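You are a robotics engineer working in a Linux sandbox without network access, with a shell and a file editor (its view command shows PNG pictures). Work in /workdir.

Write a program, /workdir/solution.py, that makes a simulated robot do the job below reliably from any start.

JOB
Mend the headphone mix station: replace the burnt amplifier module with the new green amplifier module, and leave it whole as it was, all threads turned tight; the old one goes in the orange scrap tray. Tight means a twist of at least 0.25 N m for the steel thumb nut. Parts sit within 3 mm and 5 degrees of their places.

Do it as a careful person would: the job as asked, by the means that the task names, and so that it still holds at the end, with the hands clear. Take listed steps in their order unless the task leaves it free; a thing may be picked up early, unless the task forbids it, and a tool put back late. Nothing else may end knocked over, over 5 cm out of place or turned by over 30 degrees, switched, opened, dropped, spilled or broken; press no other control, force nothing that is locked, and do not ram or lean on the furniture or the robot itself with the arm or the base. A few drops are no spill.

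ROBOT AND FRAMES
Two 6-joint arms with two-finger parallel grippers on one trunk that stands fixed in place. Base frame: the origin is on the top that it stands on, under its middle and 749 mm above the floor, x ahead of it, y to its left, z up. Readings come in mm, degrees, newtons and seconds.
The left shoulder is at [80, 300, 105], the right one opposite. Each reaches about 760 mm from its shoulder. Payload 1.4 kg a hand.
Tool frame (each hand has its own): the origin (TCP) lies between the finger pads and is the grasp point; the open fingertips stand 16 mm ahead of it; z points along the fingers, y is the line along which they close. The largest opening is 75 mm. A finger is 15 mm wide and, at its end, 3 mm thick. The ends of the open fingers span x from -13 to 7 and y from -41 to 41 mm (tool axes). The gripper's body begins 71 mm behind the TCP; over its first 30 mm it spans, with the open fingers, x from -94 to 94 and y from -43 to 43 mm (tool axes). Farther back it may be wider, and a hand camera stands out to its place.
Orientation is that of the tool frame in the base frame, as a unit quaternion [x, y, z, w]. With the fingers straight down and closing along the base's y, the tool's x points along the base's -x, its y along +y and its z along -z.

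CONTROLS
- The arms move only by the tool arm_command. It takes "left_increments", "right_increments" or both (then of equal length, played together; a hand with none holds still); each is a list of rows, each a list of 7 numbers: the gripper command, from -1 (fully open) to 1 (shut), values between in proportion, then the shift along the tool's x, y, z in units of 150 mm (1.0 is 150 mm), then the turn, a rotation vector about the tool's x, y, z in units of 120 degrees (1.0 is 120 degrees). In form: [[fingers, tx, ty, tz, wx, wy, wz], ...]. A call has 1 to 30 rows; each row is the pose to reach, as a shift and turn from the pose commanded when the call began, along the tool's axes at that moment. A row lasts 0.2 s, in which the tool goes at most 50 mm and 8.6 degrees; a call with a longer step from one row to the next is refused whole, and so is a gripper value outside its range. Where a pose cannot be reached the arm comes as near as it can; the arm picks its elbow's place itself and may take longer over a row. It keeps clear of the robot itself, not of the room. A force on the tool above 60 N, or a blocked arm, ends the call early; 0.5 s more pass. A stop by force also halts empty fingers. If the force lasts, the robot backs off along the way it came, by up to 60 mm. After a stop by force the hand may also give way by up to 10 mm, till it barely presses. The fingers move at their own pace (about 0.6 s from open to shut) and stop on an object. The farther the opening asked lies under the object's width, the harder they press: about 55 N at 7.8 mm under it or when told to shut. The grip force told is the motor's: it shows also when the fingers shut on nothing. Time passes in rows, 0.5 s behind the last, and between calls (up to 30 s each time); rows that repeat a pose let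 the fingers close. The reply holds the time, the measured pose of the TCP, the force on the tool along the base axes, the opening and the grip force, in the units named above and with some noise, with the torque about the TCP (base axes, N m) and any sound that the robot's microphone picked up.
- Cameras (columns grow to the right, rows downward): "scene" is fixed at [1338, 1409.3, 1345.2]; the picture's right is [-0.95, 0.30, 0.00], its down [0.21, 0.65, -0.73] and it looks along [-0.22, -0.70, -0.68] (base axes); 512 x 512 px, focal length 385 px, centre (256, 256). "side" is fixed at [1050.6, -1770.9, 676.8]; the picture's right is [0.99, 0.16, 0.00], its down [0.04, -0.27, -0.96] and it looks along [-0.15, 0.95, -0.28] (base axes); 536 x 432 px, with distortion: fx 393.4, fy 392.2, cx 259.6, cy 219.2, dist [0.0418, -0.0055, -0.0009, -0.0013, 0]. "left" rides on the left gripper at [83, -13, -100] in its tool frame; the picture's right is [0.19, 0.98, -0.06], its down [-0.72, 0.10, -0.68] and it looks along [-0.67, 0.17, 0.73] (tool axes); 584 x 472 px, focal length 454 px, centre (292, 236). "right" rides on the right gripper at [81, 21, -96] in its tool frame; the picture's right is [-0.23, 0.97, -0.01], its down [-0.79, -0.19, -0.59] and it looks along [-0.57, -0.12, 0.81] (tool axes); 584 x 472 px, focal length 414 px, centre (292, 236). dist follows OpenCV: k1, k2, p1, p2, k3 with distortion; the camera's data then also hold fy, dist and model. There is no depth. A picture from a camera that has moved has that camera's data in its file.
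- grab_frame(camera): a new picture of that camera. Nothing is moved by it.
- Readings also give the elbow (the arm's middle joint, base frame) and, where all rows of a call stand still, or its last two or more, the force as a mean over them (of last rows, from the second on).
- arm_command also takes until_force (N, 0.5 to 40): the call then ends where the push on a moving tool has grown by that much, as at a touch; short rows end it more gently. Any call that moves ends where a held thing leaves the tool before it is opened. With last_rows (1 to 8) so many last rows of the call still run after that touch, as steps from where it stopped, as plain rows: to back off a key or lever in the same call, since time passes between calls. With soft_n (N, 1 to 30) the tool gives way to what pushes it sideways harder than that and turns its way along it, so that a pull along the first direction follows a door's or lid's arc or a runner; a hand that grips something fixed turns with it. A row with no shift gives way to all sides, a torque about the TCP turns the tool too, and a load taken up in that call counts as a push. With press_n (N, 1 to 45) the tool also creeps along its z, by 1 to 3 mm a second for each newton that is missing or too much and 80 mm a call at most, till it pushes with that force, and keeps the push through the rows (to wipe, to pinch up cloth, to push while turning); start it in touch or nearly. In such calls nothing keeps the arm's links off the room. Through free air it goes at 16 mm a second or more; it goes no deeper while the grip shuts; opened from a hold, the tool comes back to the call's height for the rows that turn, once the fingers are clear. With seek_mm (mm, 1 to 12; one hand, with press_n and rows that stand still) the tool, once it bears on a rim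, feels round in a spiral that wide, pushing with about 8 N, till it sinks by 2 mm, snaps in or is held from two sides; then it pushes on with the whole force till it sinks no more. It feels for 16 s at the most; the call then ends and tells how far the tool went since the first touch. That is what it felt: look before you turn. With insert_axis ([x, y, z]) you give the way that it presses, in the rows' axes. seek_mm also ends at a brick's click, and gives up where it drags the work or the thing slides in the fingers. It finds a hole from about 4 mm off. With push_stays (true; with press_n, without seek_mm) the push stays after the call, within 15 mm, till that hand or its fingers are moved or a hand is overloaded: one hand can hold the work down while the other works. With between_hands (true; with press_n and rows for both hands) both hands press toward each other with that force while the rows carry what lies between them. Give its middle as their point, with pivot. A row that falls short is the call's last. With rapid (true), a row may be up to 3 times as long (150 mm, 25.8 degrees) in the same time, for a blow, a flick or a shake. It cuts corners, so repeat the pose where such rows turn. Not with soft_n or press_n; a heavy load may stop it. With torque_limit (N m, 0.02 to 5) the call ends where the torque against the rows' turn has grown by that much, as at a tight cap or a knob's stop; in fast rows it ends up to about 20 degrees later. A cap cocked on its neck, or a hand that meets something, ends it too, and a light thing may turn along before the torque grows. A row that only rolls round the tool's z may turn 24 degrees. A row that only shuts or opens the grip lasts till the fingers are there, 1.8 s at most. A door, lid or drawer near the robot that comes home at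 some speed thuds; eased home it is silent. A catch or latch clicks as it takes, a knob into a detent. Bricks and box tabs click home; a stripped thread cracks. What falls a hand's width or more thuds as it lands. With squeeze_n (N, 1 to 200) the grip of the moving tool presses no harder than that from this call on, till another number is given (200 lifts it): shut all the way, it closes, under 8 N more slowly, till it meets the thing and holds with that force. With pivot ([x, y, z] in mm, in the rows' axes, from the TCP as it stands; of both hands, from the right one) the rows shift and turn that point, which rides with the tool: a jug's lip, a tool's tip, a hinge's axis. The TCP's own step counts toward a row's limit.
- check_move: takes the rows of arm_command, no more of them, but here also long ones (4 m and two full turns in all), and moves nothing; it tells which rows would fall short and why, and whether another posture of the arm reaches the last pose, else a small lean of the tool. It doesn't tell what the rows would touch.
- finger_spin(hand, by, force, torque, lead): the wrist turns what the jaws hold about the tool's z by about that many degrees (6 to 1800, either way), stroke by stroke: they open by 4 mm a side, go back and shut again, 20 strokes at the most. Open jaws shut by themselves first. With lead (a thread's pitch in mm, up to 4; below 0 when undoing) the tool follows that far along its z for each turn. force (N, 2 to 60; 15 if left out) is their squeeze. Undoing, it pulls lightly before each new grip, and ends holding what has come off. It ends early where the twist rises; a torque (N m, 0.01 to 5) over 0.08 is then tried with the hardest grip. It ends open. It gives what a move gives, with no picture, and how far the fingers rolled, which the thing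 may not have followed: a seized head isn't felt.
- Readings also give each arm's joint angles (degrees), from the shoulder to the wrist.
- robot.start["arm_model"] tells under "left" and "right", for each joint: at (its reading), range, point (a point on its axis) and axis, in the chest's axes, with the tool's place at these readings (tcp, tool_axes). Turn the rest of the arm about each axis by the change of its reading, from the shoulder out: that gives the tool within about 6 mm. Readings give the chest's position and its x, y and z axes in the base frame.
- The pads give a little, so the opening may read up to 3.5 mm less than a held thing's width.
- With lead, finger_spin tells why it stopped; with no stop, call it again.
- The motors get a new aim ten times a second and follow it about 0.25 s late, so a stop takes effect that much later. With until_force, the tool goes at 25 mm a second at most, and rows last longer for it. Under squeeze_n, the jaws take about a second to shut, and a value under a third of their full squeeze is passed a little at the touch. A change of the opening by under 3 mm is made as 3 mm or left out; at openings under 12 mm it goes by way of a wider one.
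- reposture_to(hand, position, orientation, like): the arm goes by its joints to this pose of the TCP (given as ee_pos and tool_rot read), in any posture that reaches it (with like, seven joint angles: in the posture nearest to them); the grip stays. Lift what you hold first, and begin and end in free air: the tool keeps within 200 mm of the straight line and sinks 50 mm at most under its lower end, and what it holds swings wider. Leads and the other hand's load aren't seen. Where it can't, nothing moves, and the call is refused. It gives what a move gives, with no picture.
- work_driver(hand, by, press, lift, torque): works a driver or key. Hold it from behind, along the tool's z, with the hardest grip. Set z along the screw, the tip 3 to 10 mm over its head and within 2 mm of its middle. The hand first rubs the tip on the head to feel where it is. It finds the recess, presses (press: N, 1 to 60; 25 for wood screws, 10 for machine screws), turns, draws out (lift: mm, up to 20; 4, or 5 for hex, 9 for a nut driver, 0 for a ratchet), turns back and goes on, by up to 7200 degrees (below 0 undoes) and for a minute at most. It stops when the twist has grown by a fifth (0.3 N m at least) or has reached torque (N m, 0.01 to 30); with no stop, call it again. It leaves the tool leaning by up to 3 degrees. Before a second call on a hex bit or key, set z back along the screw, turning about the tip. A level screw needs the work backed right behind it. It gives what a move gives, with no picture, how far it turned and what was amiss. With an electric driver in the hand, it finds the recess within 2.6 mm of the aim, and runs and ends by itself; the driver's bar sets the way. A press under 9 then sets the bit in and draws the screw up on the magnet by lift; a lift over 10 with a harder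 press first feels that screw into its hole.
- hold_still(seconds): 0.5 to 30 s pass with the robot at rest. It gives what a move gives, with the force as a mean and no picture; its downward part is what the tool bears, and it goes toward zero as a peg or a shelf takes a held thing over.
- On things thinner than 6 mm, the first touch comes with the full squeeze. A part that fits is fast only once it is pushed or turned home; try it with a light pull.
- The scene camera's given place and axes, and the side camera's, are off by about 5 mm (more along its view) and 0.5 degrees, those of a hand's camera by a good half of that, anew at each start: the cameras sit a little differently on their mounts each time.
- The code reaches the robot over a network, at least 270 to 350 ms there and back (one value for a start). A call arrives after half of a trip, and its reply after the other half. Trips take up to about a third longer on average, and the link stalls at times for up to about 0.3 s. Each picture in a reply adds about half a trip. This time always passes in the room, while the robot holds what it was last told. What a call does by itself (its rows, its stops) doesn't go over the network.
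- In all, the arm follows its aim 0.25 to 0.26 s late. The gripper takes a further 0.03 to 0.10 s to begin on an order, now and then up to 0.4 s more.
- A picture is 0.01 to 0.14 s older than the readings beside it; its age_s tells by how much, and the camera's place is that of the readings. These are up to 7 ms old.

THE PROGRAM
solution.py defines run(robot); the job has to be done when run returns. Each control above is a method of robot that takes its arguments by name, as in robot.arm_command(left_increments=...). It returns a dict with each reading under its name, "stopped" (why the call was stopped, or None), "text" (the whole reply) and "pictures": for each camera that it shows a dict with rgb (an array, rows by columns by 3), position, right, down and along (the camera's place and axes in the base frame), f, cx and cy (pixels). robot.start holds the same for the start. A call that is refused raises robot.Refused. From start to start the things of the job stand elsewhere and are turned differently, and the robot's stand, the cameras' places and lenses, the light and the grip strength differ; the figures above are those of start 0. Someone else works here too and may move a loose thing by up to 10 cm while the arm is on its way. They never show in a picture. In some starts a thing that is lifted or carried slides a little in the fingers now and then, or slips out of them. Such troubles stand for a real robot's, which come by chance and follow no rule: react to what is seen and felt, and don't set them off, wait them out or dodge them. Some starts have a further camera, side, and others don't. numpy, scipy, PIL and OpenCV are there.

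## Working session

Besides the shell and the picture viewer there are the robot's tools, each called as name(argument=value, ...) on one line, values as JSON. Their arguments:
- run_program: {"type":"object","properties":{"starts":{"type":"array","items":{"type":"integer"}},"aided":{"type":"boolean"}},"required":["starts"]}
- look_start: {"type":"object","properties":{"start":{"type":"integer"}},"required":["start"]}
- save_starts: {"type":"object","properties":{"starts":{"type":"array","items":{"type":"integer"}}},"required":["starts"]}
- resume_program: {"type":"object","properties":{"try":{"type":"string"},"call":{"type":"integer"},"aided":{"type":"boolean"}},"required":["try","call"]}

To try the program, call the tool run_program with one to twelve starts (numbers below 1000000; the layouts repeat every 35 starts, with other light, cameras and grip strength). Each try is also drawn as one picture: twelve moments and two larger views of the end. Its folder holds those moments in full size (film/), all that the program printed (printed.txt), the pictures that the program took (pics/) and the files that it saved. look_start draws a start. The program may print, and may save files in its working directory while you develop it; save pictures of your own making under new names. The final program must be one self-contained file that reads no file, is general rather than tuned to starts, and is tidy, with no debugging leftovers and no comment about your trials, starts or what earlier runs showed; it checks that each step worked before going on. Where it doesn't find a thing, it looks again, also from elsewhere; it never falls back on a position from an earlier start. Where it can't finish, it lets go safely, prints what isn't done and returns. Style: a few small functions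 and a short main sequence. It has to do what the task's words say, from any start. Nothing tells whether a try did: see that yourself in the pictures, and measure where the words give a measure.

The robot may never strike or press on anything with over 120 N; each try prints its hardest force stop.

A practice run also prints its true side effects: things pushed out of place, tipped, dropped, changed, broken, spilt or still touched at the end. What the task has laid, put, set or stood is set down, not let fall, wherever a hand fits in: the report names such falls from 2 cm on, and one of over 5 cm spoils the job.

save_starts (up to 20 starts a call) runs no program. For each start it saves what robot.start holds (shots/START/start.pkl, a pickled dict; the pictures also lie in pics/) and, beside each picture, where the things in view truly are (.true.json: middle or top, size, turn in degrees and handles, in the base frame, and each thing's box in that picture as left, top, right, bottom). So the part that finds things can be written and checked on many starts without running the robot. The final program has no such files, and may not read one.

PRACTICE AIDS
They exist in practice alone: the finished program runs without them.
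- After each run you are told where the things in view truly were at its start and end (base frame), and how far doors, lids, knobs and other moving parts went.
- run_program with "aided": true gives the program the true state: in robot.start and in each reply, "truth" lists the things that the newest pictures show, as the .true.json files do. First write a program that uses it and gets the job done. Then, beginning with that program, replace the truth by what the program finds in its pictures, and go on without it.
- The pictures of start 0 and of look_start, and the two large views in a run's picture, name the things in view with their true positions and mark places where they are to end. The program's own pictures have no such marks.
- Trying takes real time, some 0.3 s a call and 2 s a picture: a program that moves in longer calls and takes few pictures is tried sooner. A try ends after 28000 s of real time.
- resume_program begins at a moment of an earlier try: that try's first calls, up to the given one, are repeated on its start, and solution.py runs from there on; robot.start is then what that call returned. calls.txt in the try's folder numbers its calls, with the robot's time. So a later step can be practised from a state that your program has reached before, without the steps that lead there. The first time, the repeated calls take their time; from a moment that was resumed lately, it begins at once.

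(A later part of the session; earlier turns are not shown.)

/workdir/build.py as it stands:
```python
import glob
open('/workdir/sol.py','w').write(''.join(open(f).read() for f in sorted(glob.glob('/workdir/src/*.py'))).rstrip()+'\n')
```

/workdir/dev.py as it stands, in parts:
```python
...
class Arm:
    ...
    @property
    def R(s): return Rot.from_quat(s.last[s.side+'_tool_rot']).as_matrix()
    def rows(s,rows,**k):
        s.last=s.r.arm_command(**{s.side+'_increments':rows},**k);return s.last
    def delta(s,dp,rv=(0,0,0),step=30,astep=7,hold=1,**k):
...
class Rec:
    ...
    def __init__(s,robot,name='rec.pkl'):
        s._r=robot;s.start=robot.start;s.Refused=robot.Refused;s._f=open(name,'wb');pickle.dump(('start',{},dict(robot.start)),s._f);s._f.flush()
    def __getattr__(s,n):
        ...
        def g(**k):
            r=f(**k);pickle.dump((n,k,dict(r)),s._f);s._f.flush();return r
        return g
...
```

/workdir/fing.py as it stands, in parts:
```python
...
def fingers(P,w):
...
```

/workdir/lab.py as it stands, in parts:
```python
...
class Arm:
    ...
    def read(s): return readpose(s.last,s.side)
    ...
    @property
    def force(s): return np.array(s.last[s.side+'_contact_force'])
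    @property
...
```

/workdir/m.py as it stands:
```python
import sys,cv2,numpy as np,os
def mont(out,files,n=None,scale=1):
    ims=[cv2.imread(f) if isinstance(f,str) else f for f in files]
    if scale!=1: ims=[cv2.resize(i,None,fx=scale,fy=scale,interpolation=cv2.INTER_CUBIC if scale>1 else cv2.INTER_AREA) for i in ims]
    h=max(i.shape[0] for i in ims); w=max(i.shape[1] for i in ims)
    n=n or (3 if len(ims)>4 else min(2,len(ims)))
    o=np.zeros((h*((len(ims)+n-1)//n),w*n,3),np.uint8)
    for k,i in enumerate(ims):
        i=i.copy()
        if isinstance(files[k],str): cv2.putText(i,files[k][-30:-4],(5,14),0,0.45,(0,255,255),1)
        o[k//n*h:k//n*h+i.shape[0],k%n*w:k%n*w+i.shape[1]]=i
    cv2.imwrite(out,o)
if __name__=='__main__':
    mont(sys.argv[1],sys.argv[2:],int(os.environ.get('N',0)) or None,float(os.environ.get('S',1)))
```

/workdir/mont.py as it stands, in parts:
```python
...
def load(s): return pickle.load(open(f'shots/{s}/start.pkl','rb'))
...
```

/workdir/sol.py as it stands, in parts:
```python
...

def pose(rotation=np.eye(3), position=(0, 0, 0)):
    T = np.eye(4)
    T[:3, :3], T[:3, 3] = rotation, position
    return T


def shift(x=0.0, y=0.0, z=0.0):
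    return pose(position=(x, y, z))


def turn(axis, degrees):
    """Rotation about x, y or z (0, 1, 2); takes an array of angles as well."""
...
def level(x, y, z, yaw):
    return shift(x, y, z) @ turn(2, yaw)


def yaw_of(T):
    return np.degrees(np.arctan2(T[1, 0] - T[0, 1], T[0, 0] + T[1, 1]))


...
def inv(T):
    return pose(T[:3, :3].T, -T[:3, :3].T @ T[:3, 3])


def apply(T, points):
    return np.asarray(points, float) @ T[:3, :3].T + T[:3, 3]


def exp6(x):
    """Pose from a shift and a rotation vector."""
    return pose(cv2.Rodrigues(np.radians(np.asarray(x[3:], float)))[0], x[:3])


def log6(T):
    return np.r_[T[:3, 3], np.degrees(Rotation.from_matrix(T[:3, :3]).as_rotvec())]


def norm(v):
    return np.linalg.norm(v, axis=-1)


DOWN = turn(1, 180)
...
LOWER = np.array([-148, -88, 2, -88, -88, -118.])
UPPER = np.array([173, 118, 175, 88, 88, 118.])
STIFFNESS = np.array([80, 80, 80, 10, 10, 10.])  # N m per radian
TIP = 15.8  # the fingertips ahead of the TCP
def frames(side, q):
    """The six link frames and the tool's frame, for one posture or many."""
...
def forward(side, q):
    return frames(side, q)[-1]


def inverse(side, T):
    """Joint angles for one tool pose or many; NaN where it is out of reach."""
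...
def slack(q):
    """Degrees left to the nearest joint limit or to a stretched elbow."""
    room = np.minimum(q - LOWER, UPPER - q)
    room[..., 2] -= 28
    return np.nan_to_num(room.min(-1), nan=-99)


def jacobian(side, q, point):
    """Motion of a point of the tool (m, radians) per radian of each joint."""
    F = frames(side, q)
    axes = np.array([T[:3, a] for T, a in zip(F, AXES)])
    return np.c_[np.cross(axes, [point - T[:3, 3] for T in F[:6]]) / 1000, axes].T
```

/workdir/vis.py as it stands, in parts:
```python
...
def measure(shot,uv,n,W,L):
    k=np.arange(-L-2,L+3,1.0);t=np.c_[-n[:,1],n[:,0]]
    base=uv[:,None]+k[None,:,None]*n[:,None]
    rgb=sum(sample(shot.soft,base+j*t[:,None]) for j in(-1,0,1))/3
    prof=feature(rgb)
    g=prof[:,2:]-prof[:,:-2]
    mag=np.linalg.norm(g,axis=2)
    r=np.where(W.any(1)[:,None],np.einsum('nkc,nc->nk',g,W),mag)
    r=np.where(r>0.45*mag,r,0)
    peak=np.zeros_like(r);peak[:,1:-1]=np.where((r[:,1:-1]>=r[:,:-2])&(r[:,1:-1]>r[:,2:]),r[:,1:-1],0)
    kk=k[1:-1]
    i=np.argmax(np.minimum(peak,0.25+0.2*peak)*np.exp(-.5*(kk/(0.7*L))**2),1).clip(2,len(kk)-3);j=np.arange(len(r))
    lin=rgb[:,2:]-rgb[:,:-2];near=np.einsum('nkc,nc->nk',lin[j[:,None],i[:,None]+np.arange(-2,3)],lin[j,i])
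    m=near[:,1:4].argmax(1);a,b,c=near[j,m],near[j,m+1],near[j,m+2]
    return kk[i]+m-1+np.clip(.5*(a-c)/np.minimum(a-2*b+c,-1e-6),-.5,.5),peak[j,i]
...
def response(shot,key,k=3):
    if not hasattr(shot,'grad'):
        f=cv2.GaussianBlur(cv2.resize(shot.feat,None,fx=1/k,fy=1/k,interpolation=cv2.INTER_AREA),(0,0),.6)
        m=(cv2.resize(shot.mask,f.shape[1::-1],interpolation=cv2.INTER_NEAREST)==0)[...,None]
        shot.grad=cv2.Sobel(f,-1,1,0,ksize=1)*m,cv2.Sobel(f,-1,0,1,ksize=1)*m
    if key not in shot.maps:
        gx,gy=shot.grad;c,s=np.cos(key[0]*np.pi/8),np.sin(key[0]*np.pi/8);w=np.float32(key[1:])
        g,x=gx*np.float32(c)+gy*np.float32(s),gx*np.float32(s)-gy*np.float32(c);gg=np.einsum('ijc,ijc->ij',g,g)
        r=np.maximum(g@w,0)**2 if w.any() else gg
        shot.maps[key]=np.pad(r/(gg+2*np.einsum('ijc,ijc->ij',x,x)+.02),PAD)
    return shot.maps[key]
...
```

```bash
cd /workdir && cat > src/b_vision.py <<'E'
# ------------------------------------------------------------------ pictures and edge models
# An edge model is a function of the eye's position (in the part's frame).  It returns rows of
# [point, direction out across the edge, tangent, colour contrast across the edge].

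MIX = np.array([[.333, .333, .333], [1.2, -1.2, 0], [.5, .5, -1]], np.float32)
ANY = np.zeros(3)
COARSE, MARGIN = 3, 80


def log_colour(rgb):
    """Brightness and two colour differences, all but free of the lighting."""
    return np.log(np.asarray(rgb, np.float32) + 20) @ MIX.T


def contrast(inside, outside):
    d = log_colour(outside) - log_colour(inside)
    return d / norm(d)


def line(a, b, out, colour=ANY, n=8):
    a, b = np.array(a, float), np.array(b, float)
    t = (np.arange(n) + .5) / n
    return np.c_[a + t[:, None] * (b - a), np.tile(np.r_[out, (b - a) / norm(b - a), colour], (n, 1))]


def circle(centre, radius, colour=ANY, n=24):
    a = (np.arange(n) + .5) * 2 * np.pi / n
    out = np.c_[np.cos(a), np.sin(a), 0 * a]
    return np.c_[centre + radius * out, out, -out[:, 1], out[:, 0], 0 * a, np.tile(colour, (n, 1))]


def rectangle(centre, length, width, colour=ANY, step=5):
    corners = np.add(centre, np.array([[-1, -1, 0], [1, -1, 0], [1, 1, 0], [-1, 1, 0]]) * (length / 2, width / 2, 0))
    outs = [(0, -1, 0), (1, 0, 0), (0, 1, 0), (-1, 0, 0)]
    return np.vstack([line(corners[i], corners[(i + 1) % 4], outs[i], colour, int((length, width)[i % 2] / step) + 1)
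                      for i in range(4)])


def flanks(eye, centre, radius, low, high, colour=ANY, n=4):
    """The two outlines of an upright cylinder."""
    d = eye[:2] - centre[:2]
    half = np.arccos(min(radius / (norm(d) + 1e-9), 1))
    outs = [np.array([np.cos(a), np.sin(a), 0]) for a in np.arctan2(d[1], d[0]) + np.array([half, -half])]
    return np.vstack([line(centre + radius * o + (0, 0, low), centre + radius * o + (0, 0, high), o, colour, n)
                      for o in outs])


def facing(edges, eye, sign=1):
    """The edges on the side towards the eye, or with sign -1 on the far side."""
    return edges[sign * ((eye - edges[:, :3]) * edges[:, 3:6]).sum(1) > 0]


def unhidden(edges, eye, cylinders=(), boxes=()):
    """Drops the edges behind upright cylinders (x, y, radius, low, high) or boxes (low, high)."""
    P = edges[:, :3] + .6 * edges[:, 3:6]
    D = np.where(np.abs(eye - P) < 1e-9, 1e-9, eye - P)
    hidden = np.zeros(len(P), bool)
    for x, y, radius, low, high in cylinders:
        q = P[:, :2] - (x, y)
        a, b = (D[:, :2] ** 2).sum(1), (q * D[:, :2]).sum(1)
        root = np.sqrt(np.maximum(b * b - a * ((q * q).sum(1) - radius ** 2), 0))
        t0, t1 = (low - P[:, 2]) / D[:, 2], (high - P[:, 2]) / D[:, 2]
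        enter = np.maximum((-b - root) / a, np.minimum(t0, t1))
        hidden |= np.minimum((root - b) / a, np.maximum(t0, t1)) > np.maximum(enter, 0) + 1e-3
    for low, high in boxes:
        t0, t1 = (np.array(low) - P) / D, (np.array(high) - P) / D
        hidden |= np.maximum(t0, t1).min(1) > np.maximum(np.minimum(t0, t1).max(1), 0) + 1e-3
    return edges[~hidden]


def camera_pose(picture):
    u, _, vt = np.linalg.svd(np.array([picture["right"], picture["down"], picture["along"]]).T)
    return pose(u @ vt, picture["position"])


def sample(image, uv):
    uv = uv.astype(np.float32)
    return cv2.remap(image, uv[..., 0], uv[..., 1], cv2.INTER_LINEAR, borderMode=cv2.BORDER_REPLICATE)


class Match:
    """A fitted pose, the share and number of edge points that agree, and the fit's information."""

    def __init__(self, T, share=0.0, count=0, information=None):
        self.T, self.share, self.count, self.information = T, share, count, information


class View:
    """A picture and its camera's pose; parts are fitted in the frame that this pose is given in."""

    def __init__(self, picture, camera):
        self.rgb, self.f, self.camera = picture["rgb"], picture["f"], camera
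        self.centre = np.array([picture["cx"], picture["cy"]]) - .5
        self.soft = cv2.GaussianBlur(self.rgb.astype(np.float32), (0, 0), .7)
        self.covered = np.zeros(self.rgb.shape[:2], np.uint8)
        self.size = np.array(self.covered.shape[::-1])
        self.gradients, self.responses = None, {}

    def pixel(self, Q):
        return Q[..., :2] / np.maximum(Q[..., 2:], 1) * self.f + self.centre

    def project(self, points):
        return self.pixel(apply(inv(self.camera), points))

    def on_plane(self, uv, height):
        """Where the rays of these pixels meet a level plane."""
        rays = np.c_[(np.reshape(uv, (-1, 2)) - self.centre) / self.f, np.ones(np.size(uv) // 2)] @ self.camera[:3, :3].T
        return self.camera[:3, 3] + rays * (height - self.camera[2, 3]) / np.minimum(rays[:, 2:], -1e-3)

    def cover(self, points):
        """Marks the outline of these points as hiding what lies behind it."""
        Q = apply(inv(self.camera), points)
        if Q[:, 2].max() > 10:
            hull = cv2.convexHull(self.pixel(np.maximum(Q, (-1e9, -1e9, 5))).round().astype(np.int32))
            cv2.fillConvexPoly(self.covered, hull, 1)
            cv2.polylines(self.covered, [hull], True, 1, 8)

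    def shows(self, uv):
        inside = ((uv > 3) & (uv < self.size - 4)).all(1)
        u, v = np.where(inside[:, None], uv, 0).round().astype(int).T
        return inside & (self.covered[v, u] == 0)

    def outline(self, model, C):
        """The model's edges for a pose in the camera's frame, with their pixels and normals."""
        edges = model(inv(C)[:3, 3])
        Q = apply(C, edges[:, :3])
        edges, Q = edges[Q[:, 2] > 20], Q[Q[:, 2] > 20]
        uv = self.pixel(Q)
        out, along = (self.pixel(Q + .1 * edges[:, k:k + 3] @ C[:3, :3].T) - uv for k in (3, 6))
        normals = along[:, ::-1] * (1, -1) / (norm(along)[:, None] + 1e-12)
        return edges, uv, normals * np.where((normals * out).sum(1) < 0, -1, 1)[:, None]

    def edge_offsets(self, uv, normals, colours, reach):
        """How far along each normal the nearest fitting edge lies, and its strength."""
        steps = np.arange(-reach - 2, reach + 3.0)
        spots = uv[:, None] + steps[:, None] * normals[:, None]
        rgb = sum(sample(self.soft, spots + k * (normals[:, ::-1] * (-1, 1))[:, None]) for k in (-1, 0, 1)) / 3
        profile = log_colour(rgb)
        change, steps = profile[:, 2:] - profile[:, :-2], steps[1:-1]
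        rise = np.where(colours.any(1)[:, None], np.einsum("nkc,nc->nk", change, colours), norm(change))
        rise *= rise > .45 * norm(change)
        peaks = rise * (rise >= np.roll(rise, 1, 1)) * (rise > np.roll(rise, -1, 1))
        peaks[:, [0, -1]] = 0
        worth = np.minimum(peaks, .25 + .2 * peaks) * np.exp(-.5 * (steps / (.7 * reach)) ** 2)
        n, k = np.arange(len(uv)), worth.argmax(1).clip(2, len(steps) - 3)
        plain = rgb[:, 2:] - rgb[:, :-2]
        near = np.einsum("nkc,nc->nk", plain[n[:, None], k[:, None] + np.arange(-2, 3)], plain[n, k])
        m = near[:, 1:4].argmax(1)
        a, b, c = near[n, m], near[n, m + 1], near[n, m + 2]
        return steps[k] + m - 1 + np.clip(.5 * (a - c) / np.minimum(a - 2 * b + c, -1e-6), -.5, .5), peaks[n, k]

    def fit(self, model, T, sigma, reaches=(10, 6, 4, 3, 3), prior=None):
        """Fits a part's pose; sigma is the room around the prior, along the part's own axes."""
        C, expected = inv(self.camera) @ T, inv(self.camera) @ (T if prior is None else prior)
        stiffness = np.diag(1 / np.square(sigma))
        for reach in reaches:
            edges, uv, normals = self.outline(model, C)
            seen = self.shows(uv)
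            if seen.sum() < 8:
                return Match(T)
            edges, uv, normals = edges[seen], uv[seen], normals[seen]
            offsets, strength = self.edge_offsets(uv, normals, edges[:, 9:], reach)
            goal = (uv * normals).sum(1) + offsets
            for cut in (1.3 * reach, .65 * reach, .43 * reach):
                Q = apply(C, edges[:, :3])
                miss = goal - (self.pixel(Q) * normals).sum(1)
                pull = np.c_[normals, -(normals * Q[:, :2]).sum(1) / Q[:, 2]] * self.f / Q[:, 2:] @ C[:3, :3]
                J = np.c_[pull, np.radians(np.cross(edges[:, :3], pull))]
                weight = np.clip((strength - .03) / .12, 0, 1) * np.clip(1 - (miss / cut) ** 2, 0, 1) ** 2
                information = J.T @ (J * weight[:, None]) + stiffness
                C = C @ exp6(np.linalg.solve(information, J.T @ (weight * miss) - stiffness @ log6(inv(expected) @ C)))
        good = (np.abs(miss) < 1) & (strength > .05)
        return Match(self.camera @ C, good.mean(), good.sum(), information)

    def response(self, direction, *colour):
        """Coarse map of how well the picture shows an edge of this direction and contrast."""
        if self.gradients is None:
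            small = cv2.resize(log_colour(self.soft), None, fx=1 / COARSE, fy=1 / COARSE, interpolation=cv2.INTER_AREA)
            small = cv2.GaussianBlur(small, (0, 0), .6)
            clear = cv2.resize(self.covered, small.shape[1::-1], interpolation=cv2.INTER_NEAREST)[..., None] == 0
            self.gradients = [cv2.Sobel(small, -1, 1 - k, k, ksize=1) * clear for k in (0, 1)]
        if (direction, colour) not in self.responses:
            (gx, gy), (c, s) = self.gradients, np.float32([np.cos(direction * np.pi / 8), np.sin(direction * np.pi / 8)])
            across, along = gx * c + gy * s, gx * s - gy * c
            power, stray = (np.einsum("ijc,ijc->ij", g, g) for g in (across, along))
            fitting = np.maximum(across @ np.float32(colour), 0) ** 2 if any(colour) else power
            self.responses[direction, colour] = np.pad(fitting / (power + 2 * stray + .02), MARGIN)
        return self.responses[direction, colour]

    def slide(self, model, T, reach):
        """Slides a model up to reach pixels over the picture; gives the best score and pose."""
        m, C = min(int(reach / COARSE), MARGIN // 2), inv(self.camera) @ T
        edges, uv, normals = self.outline(model, C)
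        cells = ((uv + .5) / COARSE - .5).round().astype(int)
        directions = (np.arctan2(normals[:, 1], normals[:, 0]) * 8 / np.pi).round().astype(int) % 16
        near = ((cells >= -m) & (cells < self.size // COARSE + m)).all(1)
        score = np.zeros((2 * m + 1, 2 * m + 1), np.float32)
        for (u, v), direction, colour in zip((cells[near] + MARGIN).tolist(), directions[near].tolist(), edges[near, 9:].tolist()):
            score += self.response(direction, *colour)[v - m:v + m + 1, u - m:u + m + 1]
        dv, du = (np.array(np.unravel_index(score.argmax(), score.shape)) - m) * COARSE / self.f
        if C[2, 3] > 40:
            return score.max(), self.camera @ shift(du * C[2, 3], dv * C[2, 3]) @ C
        return score.max(), T


E
cat > src/c_parts.py <<'E'
# ------------------------------------------------------------------ the parts
# The station's frame lies in the middle of the faceplate's top, x along the knobs, y towards the meter.

PLATE_TOP = 43  # over the table
GREY, BLACK, CREAM = (150, 140, 145), (30, 30, 30), (240, 200, 140)
KNOB_COLOURS = {"red": (200, 30, 40), "yellow": (235, 185, 30), "green": (30, 140, 60),
                "blue": (25, 70, 170), "white": (235, 225, 225)}
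SHAFTS = {name: np.array([42. * (k - 2), -32, 0]) for k, name in enumerate(KNOB_COLOURS)}
STUDS = [np.array([x, 34., 0]) for x in (-86, 86)]
METER = ((-29.9, 11.1, 0), (29.9, 40.9, 19.5))


def finger_edges(width):
    def model(eye):
        edges = []
        for s in (-1, 1):
            tip, knee, root, back, heel, front = (np.array([x, s * (width / 2 + y), z]) for x, y, z in (
                (6.6, 2.94, 14.4), (6.73, 7.53, -12.55), (7.2, 25, -55.3), (-6.7, 0, 14.4), (-40, 1.1, -30), (6.6, 0, 14.4)))
            edges += [line(tip + .08 * (knee - tip), knee + .1 * (tip - knee), (0, s, 0), n=12),
                      line(knee + .08 * (root - knee), root + .2 * (knee - root), (0, s, 0), n=14),
                      line(front + (0, .8 * s, .3), front + (0, 2 * s, .3), (0, 0, 1), n=2)]
            if s * eye[1] < width / 2 - 4:
                edges += [line(back + .1 * (heel - back), heel, (0, -s, 0), n=16),
                          line(front + .15 * (back - front), back + .2 * (front - back), (0, -s, 0), n=5)]
        return np.vstack(edges)
    return model


def finger_hulls(width):
    """Convex pieces of the fingers and their slide, in the tool's frame."""
    cuts = [(15.5, -7, 3), (-12.5, -26, 7.6), (-56, -50, 26), (-90, -50, 27)]
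    hulls = [[(x, s * (width / 2 + y), z) for z, back, thick in pair for x in (7, back) for y in (0, thick)]
             for s in (-1, 1) for pair in zip(cuts, cuts[1:])]
    return hulls + [list(itertools.product((7, -60), (-70, 70), (-62, -100)))]


def plate_edges(knobs=(), nuts=()):
    """The faceplate with the knobs and nuts that are on it."""
    fixed = [rectangle((0, 0, 0), 219.3, 129.5, step=5.5),
             rectangle((0, 26, 20), 52.3, 22.3, contrast(CREAM, (60, 50, 50)), 4),
             rectangle((0, 26, 0), 60, 30, contrast(BLACK, GREY), 4.5)]
    for name, at in SHAFTS.items():
        fixed += [circle(at, 17, contrast(KNOB_COLOURS[name], GREY), 32), circle(at, 14, contrast(GREY, KNOB_COLOURS[name]), 20),
                  circle(at + (0, 21.5, 0), 1.75, contrast(BLACK, GREY), 6)]
    fixed = np.vstack(fixed)
    solids = [(*SHAFTS[name][:2], r, 0, top) for name in knobs for r, top in ((9, 21), (11.5, 4))]
    solids += [(*STUDS[k][:2], 11.5, 6, 14) for k in nuts]

    def model(eye):
        edges = [fixed]
        for name in knobs:
            edges += [flanks(eye, SHAFTS[name], 10.55, 6, 19), facing(circle(SHAFTS[name] + (0, 0, 22.3), 10.3), eye, -1)]
        for k in nuts:
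            top = STUDS[k] + (0, 0, 14.7)
            edges += [facing(circle(top, 12.2), eye, -1), circle(top, 3, contrast((10, 10, 10), (70, 65, 70)), 8)]
        return unhidden(np.vstack(edges), eye, solids, [METER])
    return model


E
cat > src/d_calibration.py <<'E'
# ------------------------------------------------------------------ calibration


class Calibration:
    """Kalman filter over each arm's joint offsets, play and tool error, and the landmarks' poses."""

    ARM_SIGMA = np.r_[1.5, 1.2, 1.5, 2.5, 2, 2.5, [.14] * 6, .8, .6, .8, .3, .3, .6]
    PLACE = {"left": np.arange(18), "right": np.arange(18, 36), "station": np.arange(36, 40), "tray": np.arange(40, 44)}

    def __init__(self):
        self.x = np.zeros(44)
        self.P = np.diag(np.r_[self.ARM_SIGMA, self.ARM_SIGMA, [50.] * 8] ** 2)

    def tool(self, side, q, x=None):
        """The tool's true pose at these joint readings."""
        x = (self.x if x is None else x)[self.PLACE[side]]
        return forward(side, q + x[:6] + x[6:12]) @ exp6(x[12:])

    def joints(self, side, T):
        """The joint readings at which the tool truly has this pose."""
        x = self.x[self.PLACE[side]]
        return inverse(side, T @ inv(exp6(x[12:]))) - x[:6] - x[6:12]

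    def landmark(self, name):
        return level(*self.x[self.PLACE[name]])

    def loosen(self, name, sigma, T=None):
        """The landmark may have moved by this much (x, y, z, yaw), and lies near T if that is given."""
        k = self.PLACE[name]
        self.P[k, k] += np.square(sigma)
        if T is not None:
            self.x[k] = *T[:3, 3], yaw_of(T)

    def moved(self, side, travel):
        """Joints that turn lose what was known of their play, and the offsets drift with the posture."""
        offsets, play = self.PLACE[side][:6], self.PLACE[side][6:12]
        keep = np.ones(44)
        keep[play] = .5 * np.exp(-np.abs(travel) / 20) + .5 * np.exp(-np.abs(travel) / 1)
        self.x, self.P = self.x * keep, self.P * np.outer(keep, keep)
        self.P[play, play] += (1 - keep[play] ** 2) * self.ARM_SIGMA[6:12] ** 2
        self.P[offsets, offsets] += 1e-4 * np.abs(travel)

    def update(self, side, q, name, in_tool, information):
        """Takes in a landmark's pose as it was seen from the tool."""
        def miss(x):
            return log6(inv(self.tool(side, q, x) @ in_tool) @ level(*x[self.PLACE[name]]))
        noise = np.linalg.inv(information) + np.diag(np.square([.1, .1, .15, .08, .08, .06]))
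        x, H = self.x, np.zeros((6, 44))
        for _ in range(2):
            error = miss(x)
            for k in np.r_[self.PLACE[side], self.PLACE[name]]:
                H[:, k] = (miss(x + .01 * np.eye(44)[k]) - error) / .01
            gain = self.P @ H.T @ np.linalg.inv(H @ self.P @ H.T + noise)
            x = self.x - gain @ (error + H @ (self.x - x))
        self.x, self.P = x, self.P - gain @ H @ self.P
        self.P = (self.P + self.P.T) / 2


E
python build.py && cat > cal3.py <<'E'
from sol import *
import pickle
np.set_printoptions(suppress=True,precision=2,linewidth=220)
for s in (0,2,4,8):
    S0,V=pickle.load(open(f'runs/011_start{s}/views.pkl','rb'));V=[v for v in V if v['q']>.7]
    c=Calibration();c.loosen('station',[0,0,0,0],S0);last={};E=[];A=[]
    for i,v in enumerate(V):
        q=inverse(v['side'],v['read']);c.moved(v['side'],q-last.get(v['side'],q));last[v['side']]=q
        O=inv(v['TC'])@v['T'];E.append(log6(inv(c.landmark('station'))@c.tool(v['side'],q)@O))
        c.update(v['side'],q,'station',O,v['H']);A.append(log6(inv(c.landmark('station'))@c.tool(v['side'],q)@O))
    E=np.array(E);print(s,np.sqrt((E[np.r_[5:22,27:44]]**2).mean(0)),np.sqrt((E[np.r_[1:5,23:27]]**2).mean(0)),np.array(A).std(0),log6(inv(S0)@c.landmark('station')))
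print(np.sqrt(np.diag(np.linalg.inv(v['H']))))
E
python cal3.py
```

```text
0 [0.81 1.19 1.2  0.29 0.15 0.23] [1.48 1.64 1.55 0.41 0.24 0.24] [0.04 0.04 0.09 0.09 0.06 0.04] [-5.89  8.52  3.63  0.    0.   -1.16]
2 [1.18 1.08 1.23 0.27 0.23 0.27] [1.62 0.99 1.92 0.38 0.37 0.41] [0.08 0.07 0.11 0.1  0.08 0.05] [-4.79 -9.38 -0.56  0.    0.   -1.03]
4 [1.1  0.96 0.9  0.21 0.19 0.28] [1.26 0.98 0.98 0.3  0.25 0.18] [0.05 0.05 0.08 0.11 0.06 0.04] [-6.17 -4.09 -1.41  0.    0.   -0.88]
8 [0.96 0.93 1.07 0.24 0.19 0.28] [1.24 0.93 1.34 0.36 0.3  0.38] [0.06 0.06 0.1  0.13 0.06 0.06] [-4.37  2.32  5.57  0.    0.   -1.55]
[0.1  0.03 0.12 0.1  0.08 0.04]
```

```bash
cd /workdir && cat > src/e_arm.py <<'E'
# ------------------------------------------------------------------ the arms


class Trouble(Exception):
    """A step did not work."""


class Dropped(Trouble):
    """The held part has left the fingers."""


class Arm:
    """One arm, driven by its joints so that their friction and softness can be allowed for."""

    def __init__(self, robot, side, calibration):
        self.robot, self.side, self.calibration = robot, side, calibration
        self.other, self.q, self.load = None, None, None
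        self.note(robot.start)
        self.command, self.opening, self.leaning = self.q, 75.0, False
        self.given_mount = inv(forward(side, self.q)) @ camera_pose(robot.start["pictures"][side])
        self.mount = self.given_mount
        # Each joint trails its command by an offset plus a friction band in the direction of travel.
        self.lag = np.c_[np.zeros(6), [.2, .65, .45, .55, .45, .3]]
        self.lag_spread = np.tile(np.diag([.5, .2]) ** 2, (6, 1, 1))

    def note(self, reply):
        rotation = Rotation.from_quat(reply[self.side + "_tool_rot"]).as_matrix()
        self.note_pose(pose(rotation, reply[self.side + "_ee_pos"]))
        self.width, self.force = reply[self.side + "_width"], np.array(reply[self.side + "_contact_force"])

    def note_pose(self, T):
        q = inverse(self.side, T)
        if self.q is not None and np.abs(q - self.q).max() > .1:
            self.calibration.moved(self.side, q - self.q)
        self.q = q

    @property
    def tool(self):
        return self.calibration.tool(self.side, self.q)

    def joints(self, T):
        return self.calibration.joints(self.side, T)

    def call(self, control, **arguments):
        reply = getattr(self.robot, control)(**arguments)
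        self.note(reply)
        self.other.note(reply)
        return reply

    def lose_command(self):
        """After a call that steers by itself, the command is only known to lie near the reading."""
        self.command = self.q + self.lag[:, 0]
        self.lag_spread[:, 0, 0] += .5 ** 2

    def send(self, postures, **options):
        """Commands these postures in turn, with more rows wherever a step is too long for one."""
        path = [self.command]
        for q in postures:
            step = log6(inv(forward(self.side, path[-1])) @ forward(self.side, q))
            path += list(np.linspace(path[-1], q, int(max(norm(step[:3]) / 40, norm(step[3:]) / 7)) + 2)[1:])
        reply = None
        for k in range(1, len(path), 20):
            origin, units = inv(forward(self.side, path[k - 1])), np.repeat([150, 120], 3)
            rows = [[1 - self.opening / 37.5, *(log6(origin @ forward(self.side, q)) / units).tolist()] for q in path[k:k + 20]]
            reply = self.call("arm_command", **{self.side + "_increments": rows}, **options)
            self.command = path[k:k + 20][-1]
            if reply["stopped"] or "press_n" in options:
                self.lose_command()
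                break
        return reply

    def follow(self, waypoints, pace=30, free=True):
        """Moves through joint waypoints, at about pace mm a row, and eases into the last."""
        points = np.array([self.q, *waypoints])
        steps = [log6(inv(a) @ b) for a, b in itertools.pairwise(forward(self.side, points))]
        distance = np.cumsum([0] + [max(norm(s[:3]), 5 * norm(s[3:]), 1e-6) for s in steps])
        t = np.linspace(0, 1, int(1.3 * distance[-1] / pace) + 3)
        path = np.array([np.interp((t + t * t * (3 - 2 * t)) / 2 * distance[-1], distance, c) for c in points.T]).T
        way = np.sign(np.diff(path, axis=0)) * (np.abs(points - points[0]).max(0) > .04)
        before = self.q
        reply = self.send(path[1:] + self.lag[:, 0] + .9 * self.lag[:, 1] * way)
        self.leaning = False
        if reply["stopped"]:
            raise Trouble(f"the {self.side} arm was stopped: {reply['stopped']}")
        if free:
            self.learn_lag(way[-1], self.q - before, points[-1] - points[-2], np.abs(np.diff(points, axis=0)).sum(0))

    def learn_lag(self, way, moved, last_leg, travel):
        self.lag_spread[:, 0, 0] += 2e-4 * travel.max() + 1e-3
        self.lag_spread[:, 1, 1] += 2e-4
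        for k in np.flatnonzero((way != 0) & ((moved * way > -.05) | (np.abs(last_leg) > 1))):
            h, P = np.array([1, way[k]]), self.lag_spread[k]
            surprise = self.command[k] - self.q[k] - h @ self.lag[k]
            if abs(moved[k]) > .12 or surprise * way[k] > 0:
                gain = P @ h / (h @ P @ h + .14 ** 2)
                self.lag[k] += gain * surprise
                self.lag_spread[k] = P - np.outer(gain, h @ P)
        self.lag[:, 1] = self.lag[:, 1].clip(.05, 2.5)

    def straight(self, T, pace=12, free=True):
        """Moves the tool along a straight line."""
        start = self.tool
        step = log6(inv(start) @ T)
        shares = np.linspace(0, 1, int(max(norm(step[:3]) / 25, norm(step[3:]) / 8)) + 2)[1:]
        waypoints = self.joints(np.array([start @ exp6(share * step) for share in shares]))
        if slack(waypoints).min() < -12 or np.any((waypoints < LOWER - 1.5) | (waypoints > UPPER + 1.5)):
            raise Trouble(f"the {self.side} arm cannot reach")
        self.follow(waypoints, pace, free)

    def settle(self, T, tolerance=.7, tries=6):
        """Corrects the joints that are off until the tool is within the tolerance; gives the miss."""
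        for attempt in range(tries + 1):
            error = log6(inv(self.tool) @ T)
            miss = max(norm(error[:2]), .6 * abs(error[2]), .8 * norm(error[3:]))
            if miss < tolerance or attempt == tries:
                return miss
            off = self.joints(T) - self.q
            levers = np.radians(1000 * norm(jacobian(self.side, self.q, T[:3, 3])[:3].T)) + .8
            self.follow([self.q + off * (np.abs(off) * levers > .4 * tolerance)])

    def grip(self, opening, **options):
        self.opening = opening
        return self.send([self.command], **options)

    def push(self, newtons, about=None, point=None):
        """Bends the joints so that the tool pushes down (or pulls up) with this force at a posture."""
        q = self.q if about is None else about
        point = forward(self.side, q) @ (*((0, 0, 0) if point is None else point), 1)
        bend = np.degrees(jacobian(self.side, q, point[:3])[2] * -newtons / STIFFNESS)
        goal = q + self.lag[:, 0] + bend + np.clip(bend, -self.lag[:, 1], self.lag[:, 1])
        rows = int(np.abs((goal - self.command) * STIFFNESS).max() / 120) + 2
        self.leaning = True
        return self.send([*np.linspace(self.command, goal, rows + 1)[1:], goal])

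    def look(self):
        picture = self.robot.grab_frame(camera=self.side)["pictures"][self.side]
        self.note_pose(camera_pose(picture) @ inv(self.given_mount))
        view = View(picture, self.tool @ self.mount)
        for hull in finger_hulls(self.width):
            view.cover(apply(self.tool, hull))
        return view

    def find_camera(self):
        """Finds the camera's true place on the hand from the outlines of the fingers."""
        view = View(self.robot.grab_frame(camera=self.side)["pictures"][self.side], self.given_mount)
        model = finger_edges(self.width)
        match = view.fit(model, view.slide(model, np.eye(4), 30)[1], [3, 3, 3, .05, .05, .05], (10, 8, 5, 3, 3), np.eye(4))
        self.mount = inv(match.T) @ self.given_mount
        return match.share


# Spheres (x, y, z, radius) that fill a finger, the hand and the links.
FINGER = np.array([(x, y, z, r) for z, y, r, xs in (
    (12.5, 1, 3.3, (-4, 3.5)), (4, 2, 3.5, (-10, -3, 3.5)), (-5, 3, 4, (-16, -6, 3)), (-15, 4, 5, (-23, -10, 2)),
    (-28, 7, 8, (-31, -16, 0)), (-46, 11, 12, (-48, -27, -5)), (-60, 13, 14, (-76, -50, -28, -6))) for x in xs])
HAND = np.array([(x, y, -84, 17) for x in (-78, -45, -10) for y in (-28, 0, 28)]
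                + [(-44, 0, z, 31) for z in (-112, -140, -166)] + [(x, 0, -105, 17) for x in (-5, 22, 48)])
LINK_SPHERES = {2: np.array([(-60, 0, z, 35) for z in (80, 140, 195, 245)]), 3: np.array([(-55, 0, 74, 32), (-25, 0, 35, 34)])}


def spheres(arm, q, width=None):
    """Centres and radii of the spheres that fill the arm and what it holds, for one posture or many."""
    width = arm.width if width is None else width
    x = arm.calibration.x[Calibration.PLACE[arm.side]]
    F = frames(arm.side, q + x[:6])
    groups = [(F[6], (FINGER + (0, width / 2, 0, 0)) * (1, s, 1, 1)) for s in (-1, 1)]
    groups += [(F[6], np.vstack([HAND, [*(arm.mount[:3, 3] + (-3, 0, -8)), 26]]))]
    groups += [(F[k], balls) for k, balls in LINK_SPHERES.items()]
    if arm.load is not None:
        groups.append((F[6], arm.load))
    centres = [balls[:, :3] @ np.swapaxes(T[..., :3, :3], -1, -2) + T[..., None, :3, 3] for T, balls in groups]
    return np.concatenate(centres, -2), np.concatenate([balls[:, 3] for _, balls in groups])


def gap_to_boxes(centres, radii, boxes):
    """Least distance from the spheres to boxes (pose of the middle, half sizes)."""
    gap = np.full(centres.shape[:-2], 999.)
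    for T, half in boxes:
        outside = np.abs(apply(inv(T), centres)) - half
        gap = np.minimum(gap, (norm(np.maximum(outside, 0)) + np.minimum(outside.max(-1), 0) - radii).min(-1))
    return gap


def gap_to_spheres(centres, radii, others, other_radii):
    square = (centres ** 2).sum(-1)[..., None] + (others ** 2).sum(-1) - 2 * centres @ others.T
    return (np.sqrt(np.maximum(square, 0)) - radii[:, None] - other_radii).min((-1, -2))


E
python build.py
cat > devlib.py <<'E'
import sys;sys.path.insert(0,'/workdir')
from sol import *
import pickle,os
from dev import Rec,loadrec
np.set_printoptions(suppress=True,precision=2,linewidth=220)
def hand(az=0,pitch=0,roll=0,p=(0,0,0)): return shift(*p)@turn(2,az)@turn(1,-pitch)@turn(2,roll)@DOWN
def sh(a,t,S=None,r=None):
    T=a.tool if S is None else inv(S)@a.tool
    print(t,T[:3,3],log6(T@DOWN)[3:],'F',a.force,'w',a.width,*([r['stopped'] or '',[l for l in r['text'].split('\n') if not l.startswith(('left_','right_','chest','t:'))] or ''] if r else []))
def sight(a,model,wide=False,name='station'):
    v=a.look();T=a.calibration.landmark(name);best=None
    for rot in((-4,0,4) if wide else (0,)):
        for dz in((-8,0,8) if wide else (0,)):
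            r=v.slide(model,v.camera@exp6([0,0,dz,0,0,rot])@inv(v.camera)@T,90 if wide else 21)
            if best is None or r[0]>best[0]:best=r
    m=v.fit(model,best[1],[10,10,10,5,5,5],(12,8,6,4,3,3))
    if m.share>.5: a.calibration.update(a.side,a.q,name,inv(a.tool)@m.T,m.information)
    if m.share<.7 or wide: print('sight',round(m.share,2),m.count,log6(inv(T)@m.T))
    return a.calibration.landmark(name)
def setup(robot):
    c=Calibration();L,R=Arm(robot,'left',c),Arm(robot,'right',c);L.other,R.other=R,L
    return c,L,R
def save(name,*objs):
    rs=[o.robot for o in objs if isinstance(o,Arm)]
    for o in objs:
        if isinstance(o,Arm):o.robot=None
    pickle.dump(objs,open(f'/workdir/v/{name}.pkl','wb'))
    for o in objs:
        if isinstance(o,Arm):o.robot=rs[0]
    print('saved',name,'at call',rs[0].count)
def load(name,robot):
    objs=pickle.load(open(f'/workdir/v/{name}.pkl','rb'))
    for o in objs:
        if isinstance(o,Arm):o.robot=robot
    return objs
E
python - <<'E'
s=open('/workdir/dev.py').read()
s=s.replace("s._r=robot;s.start","s.count=0;s._r=robot;s.start").replace("r=f(**k);pickle.dump((n,k,dict(r)),s._f)","r=f(**k);s.count+=1;pickle.dump((n,k,dict(r)),s._f)")
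open('/workdir/dev.py','w').write(s)
E
head -12 runs/010_start0/calls.txt; tail -5 runs/010_start0/calls.txt
cat > solution.py <<'E'
import sys,os; sys.path.insert(0,'/workdir')
from devlib import *
def run(robot):
    robot=Rec(robot);c,L,R=setup(robot);names=list(SHAFTS);M=plate_edges(names,(0,1))
    c.loosen('station',[0]*4,level(244,-215,34,85))
    R.follow([R.joints(hand(0,0,0,(330,-420,110)))]);print(R.find_camera())
    L.follow([L.joints(hand(-30,0,0,(330,60,110)))]);print(L.find_camera())
    for k,T in enumerate([hand(-70,25,0,(230,-100,130)),hand(-70,35,50,(280,-130,120)),hand(-50,35,-60,(230,-130,120))]):
        L.follow([L.joints(T)]);S=sight(L,M,k==0)
    L.follow([L.joints(hand(-50,10,0,(280,60,140)))])
    for k,T in enumerate([hand(0,0,0,(300,-215,120)),hand(0,0,70,(280,-180,110)),hand(0,10,-60,(280,-260,110))]):
        R.follow([R.joints(T)]);S=sight(R,M,k==0)
    R.grip(32);L.grip(0)
    save('a',c,L,R)
    # red knob
    G=lambda z:c.landmark('station')@shift(*SHAFTS['red'])@shift(z=z)@turn(2,-85)@DOWN
    R.follow([R.joints(G(60))]);S=sight(R,M)
    R.straight(G(42));sh(R,'hover',S);print(R.settle(G(42)));S=sight(R,M);print(R.settle(G(42)));sh(R,'hover',S)
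    R.straight(G(19));sh(R,'down',S);S=sight(R,M);sh(R,'down',S);print(R.settle(G(19)));print(R.lag.T)
    R.grip(0);sh(R,'grip',S)
    H=hand(-70,40,0,apply(S,(-15,18,20)))@shift(z=-TIP)
    print(L.joints(H),gap_to_spheres(*spheres(L,L.joints(H)),*spheres(R,R.q)))
    L.follow([L.joints(shift(0,40,50)@H)]);L.straight(shift(z=15)@H);sh(L,'h',S);L.straight(shift(z=-4)@H,free=False);sh(L,'touch',S)
    q=L.q
    for f in(10,20,30):
        r=L.push(f,q,(0,0,TIP));sh(L,f'push{f}',S,r)
    q=R.q;z0=R.tool[2,3]
    for f in range(4,40,3):
        r=R.push(-f,q);sh(R,f'pull{f}',S,r)
        if R.tool[2,3]>z0+9:break
    R.straight(G(55));R.look();sh(L,'holder',S)
    r=L.push(0,point=(0,0,TIP));sh(L,'rel',S,r);L.straight(shift(0,40,50)@H);sh(L,'up',S)
    sight(R,plate_edges(names[1:],(0,1)),True)
    R.straight(shift(0,35,0)@G(55));R.look()
    save('b',c,L,R)
E
```

```text
1 1.2 s reposture_to
2 1.4 s grab_frame
3 3.1 s reposture_to
4 3.3 s grab_frame
5 5.7 s arm_command
6 6.0 s grab_frame
7 6.8 s grab_frame
8 8.2 s arm_command
9 8.5 s grab_frame
10 9.8 s arm_command
11 10.1 s grab_frame
12 11.5 s arm_command
78 87.3 s reposture_to
79 87.5 s grab_frame
80 88.0 s check_move
81 88.3 s check_move
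82 88.6 s check_move
```

run_program(starts=[0])

```text
start 0: the program ran to its end; ended at 95 s after 56 calls; force stops 1, the hardest at 60 N; side effects: mix red is still touched; picture: runs/012_start0/film.png
truly, at the start (base frame, mm): mix station case middle [244.0, -215.0, 20.0], turned 85.0 degrees; mix station faceplate middle [244.0, -215.0, 42.0], turned 85.0 degrees; green amplifier module middle [336.0, 318.0, 12.0], turned 138.0 degrees; steel thumb nut middle [203.0, -298.0, 41.0], turned 85.0 degrees; steel thumb nut middle [218.0, -127.0, 41.0], turned 85.0 degrees; red level knob middle [269.0, -302.0, 46.0], turned 85.0 degrees; yellow level knob middle [273.0, -260.0, 46.0], turned 85.0 degrees; green level knob middle [276.0, -218.0, 46.0], turned 85.0 degrees; blue level knob middle [280.0, -176.0, 46.0], turned 85.0 degrees; white level knob middle [283.0, -134.0, 46.0], turned 85.0 degrees; orange scrap tray top [218.0, 227.0, 4.0], turned -89.0 degrees; grey spares board middle [255.0, 248.0, -1.0], turned 105.0 degrees; orange scrap tray middle [218.0, 227.0, 11.0], turned -89.0 degrees; blue album cassette middle [237.0, -356.0, -272.0], turned -172.0 degrees; black stylus scale middle [275.0, 219.0, -296.0], turned 98.0 degrees; pink polishing cloth middle [95.0, -600.0, 9.0], its own corners [[110.0, -711.0, -8.0], [89.0, -618.0, -9.0], [3.0, -545.0, -9.0], [192.0, -581.0, -9.0]], 32% lying open
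truly, at the end (base frame, mm): mix station case middle [246.0, -217.0, 20.0], turned 85.0 degrees; mix station faceplate middle [246.0, -217.0, 42.0], turned 85.0 degrees; green amplifier module middle [336.0, 318.0, 12.0], turned 138.0 degrees; steel thumb nut middle [204.0, -300.0, 41.0], turned 85.0 degrees; steel thumb nut middle [219.0, -129.0, 41.0], turned 85.0 degrees; red level knob middle [268.0, -270.0, 83.0], turned 84.0 degrees; yellow level knob middle [274.0, -262.0, 46.0], turned 85.0 degrees; green level knob middle [277.0, -220.0, 46.0], turned 85.0 degrees; blue level knob middle [281.0, -178.0, 46.0], turned 85.0 degrees; white level knob middle [284.0, -136.0, 46.0], turned 85.0 degrees; orange scrap tray top [218.0, 227.0, 4.0], turned -89.0 degrees; blue album cassette middle [237.0, -356.0, -272.0], turned -172.0 degrees; pink polishing cloth middle [95.0, -600.0, 9.0], its own corners [[110.0, -711.0, -8.0], [89.0, -618.0, -9.0], [3.0, -545.0, -9.0], [192.0, -581.0, -9.0]], 32% lying open; silver record weight middle [288.0, -116.0, -288.0], turned 95.0 degrees; orange scrap tray middle [218.0, 227.0, 11.0], turned -89.0 degrees; green bubble level middle [284.0, -21.0, -296.0], turned 91.0 degrees
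.47] F [-1.5  4.  21.5] w 0.0  ["left joints allow a turn about the tool's z of: [120.0, -110.0]", 'stops so far: 1, the hardest at 60 N']
push30 [-18.36  18.25  39.7 ] [ -58.68  -13.41 -143.79] F [0.1 1.  0.4] w 0.0 stopped in row 5 (left hand): the arm was blocked (hand on something outside); the commanded pose is now the measured one ["left joints allow a turn about the tool's z of: [120.0, -110.0]", 'stops so far: 2, the hardest at 60 N', 'stopped in row 5 (left hand): the arm was blocked (hand on something outside); the commanded pose is now the measured one']
pull4 [-84.51 -31.18  20.33] [  0.13   0.07 -84.92] F [ 2.2  0.5 -4.1] w 19.6  ["right joints allow a turn about the tool's z of: [130.0, -80.0]", 'stops so far: 2, the hardest at 60 N']
pull7 [-84.52 -31.06  20.64] [  0.22   0.16 -84.92] F [ 2.3 -0.1 -8.1] w 19.6  ["right joints allow a turn about the tool's z of: [130.0, -80.0]", 'stops so far: 2, the hardest at 60 N']
pull10 [-84.53 -30.96  20.74] [  0.22   0.16 -84.92] F [-0.8 -0.2 -9.9] w 19.6  ["right joints allow a turn about the tool's z of: [130.0, -120.0]", 'stops so far: 2, the hardest at 60 N']
pull13 [-84.34 -31.33  21.12] [  0.12   0.26 -84.92] F [  1.1   0.2 -11.8] w 19.6  ["right joints allow a turn about the tool's z of: [130.0, -120.0]", 'stops so far: 2, the hardest at 60 N']
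pull16 [-84.24 -31.32  21.22] [  0.12   0.26 -84.8 ] F [  0.2  -1.5 -13.5] w 19.6  ["right joints allow a turn about the tool's z of: [130.0, -120.0]", 'stops so far: 2, the hardest at 60 N']
pull19 [-84.24 -31.33  22.64] [ -0.04   0.08 -84.8 ] F [  0.8   0.5 -14. ] w 19.6  ["right joints allow a turn about the tool's z of: [130.0, -120.0]", 'stops so far: 2, the hardest at 60 N']
pull22 [-84.51 -31.63  24.31] [ -0.03   0.08 -84.8 ] F [ -0.8   0.8 -16.5] w 19.6  ["right joints allow a turn about the tool's z of: [130.0, -120.0]", 'stops so far: 2, the hardest at 60 N']
pull25 [-84.78 -31.98  28.81] [ -0.53  -0.29 -84.8 ] F [  0.4   1.  -16.7] w 19.6  ["right joints allow a turn about the tool's z of: [130.0, -120.0]", 'stops so far: 2, the hardest at 60 N']
holder [-8.6  21.99 37.07] [ -55.15  -13.04 -145.24] F [0.4 1.8 1.2] w 0.0
rel [-4.84 23.16 34.98] [ -53.87  -12.95 -145.88] F [ 0.4 -0.9  0.9] w 0.0  ["left joints allow a turn about the tool's z of: [120.0, -110.0]", 'stops so far: 2, the hardest at 60 N']
up [46.92 35.42 58.16] [ -43.92  -11.51 -149.04] F [ 0.7 -3.7 -0.7] w 0.0
sight 0.89 267 [-2.06 -1.06  0.72  0.21 -0.03 -0.09]
saved b at call 56
```

```bash
cd /workdir && head -22 runs/012_start0/printed.txt | cut -c1-420; S=1.3 N=2 python m.py v/a.png $(ls runs/012_start0/pics/*right.png | tail -4)
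```

```text
0.8979591836734694
0.8888888888888888
sight 0.87 395 [-2.34  0.1  12.63  0.99  1.83  1.95]
sight 0.77 324 [ 1.3  -6.61 -1.22 -1.89 -1.46  2.55]
saved a at call 21
hover [-84.14 -30.43  41.34] [  0.1    0.05 -85.05] F [0.  0.4 0.1] w 31.6
0.5255616498438588
0.6624316376879762
hover [-83.64 -32.56  42.64] [ -0.06  -0.08 -85.06] F [ 1.   0.6 -0.3] w 31.6
down [-83.54 -31.37  20.33] [  0.13   0.05 -84.95] F [-0.2  0.2  1. ] w 31.6
down [-83.6  -32.36  20.94] [ -0.01   0.   -85.01] F [-0.2  0.2  1. ] w 31.6
0.5171876240830976
[[ 0.01 -0.08 -0.07 -0.12  0.09  0.02]
 [ 0.12  0.56  0.55  0.54  0.19  0.39]]
grip [-84.16 -31.86  19.45] [  0.02   0.15 -85.04] F [-0.8  0.3 -0.4] w 19.6
[-73.18  34.45  77.07  27.31  -2.27  -6.32] 5.936294239077654
h [-4.38 23.45 44.33] [ -52.47  -12.26 -145.76] F [-1.2  4.9 -1.1] w 0.0
touch [-8.38 21.54 34.74] [ -54.29  -12.85 -145.12] F [ 0.6 -1.9  2.8] w 0.0
push10 [-6.42 22.94 31.3 ] [ -53.69  -12.59 -145.73] F [-1.   0.6 11.7] w 0.0  ["left joints allow a turn about the tool's z of: [120.0, -110.0]", 'stops so far: 1, the hardest at 60 N']
push20 [-3.17 25.1  25.7 ] [ -52.4   -12.5  -146.47] F [-1.5  4.  21.5] w 0.0  ["left joints allow a turn about the tool's z of: [120.0, -110.0]", 'stops so far: 1, the hardest at 60 N']
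push30 [-18.36  18.25  39.7 ] [ -58.68  -13.41 -143.79] F [0.1 1.  0.4] w 0.0 stopped in row 5 (left hand): the arm was blocked (hand on something outside); the commanded pose is now the measured one ["left joints allow a turn about the tool's z of: [120.0, -110.0]", 'stops so far: 2, the hardest at 60 N', 'stopped in row 5 (left hand): the arm was blocked (hand on something outside); the commanded pose is now the me
pull4 [-84.51 -31.18  20.33] [  0.13   0.07 -84.92] F [ 2.2  0.5 -4.1] w 19.6  ["right joints allow a turn about the tool's z of: [130.0, -80.0]", 'stops so far: 2, the hardest at 60 N']
```

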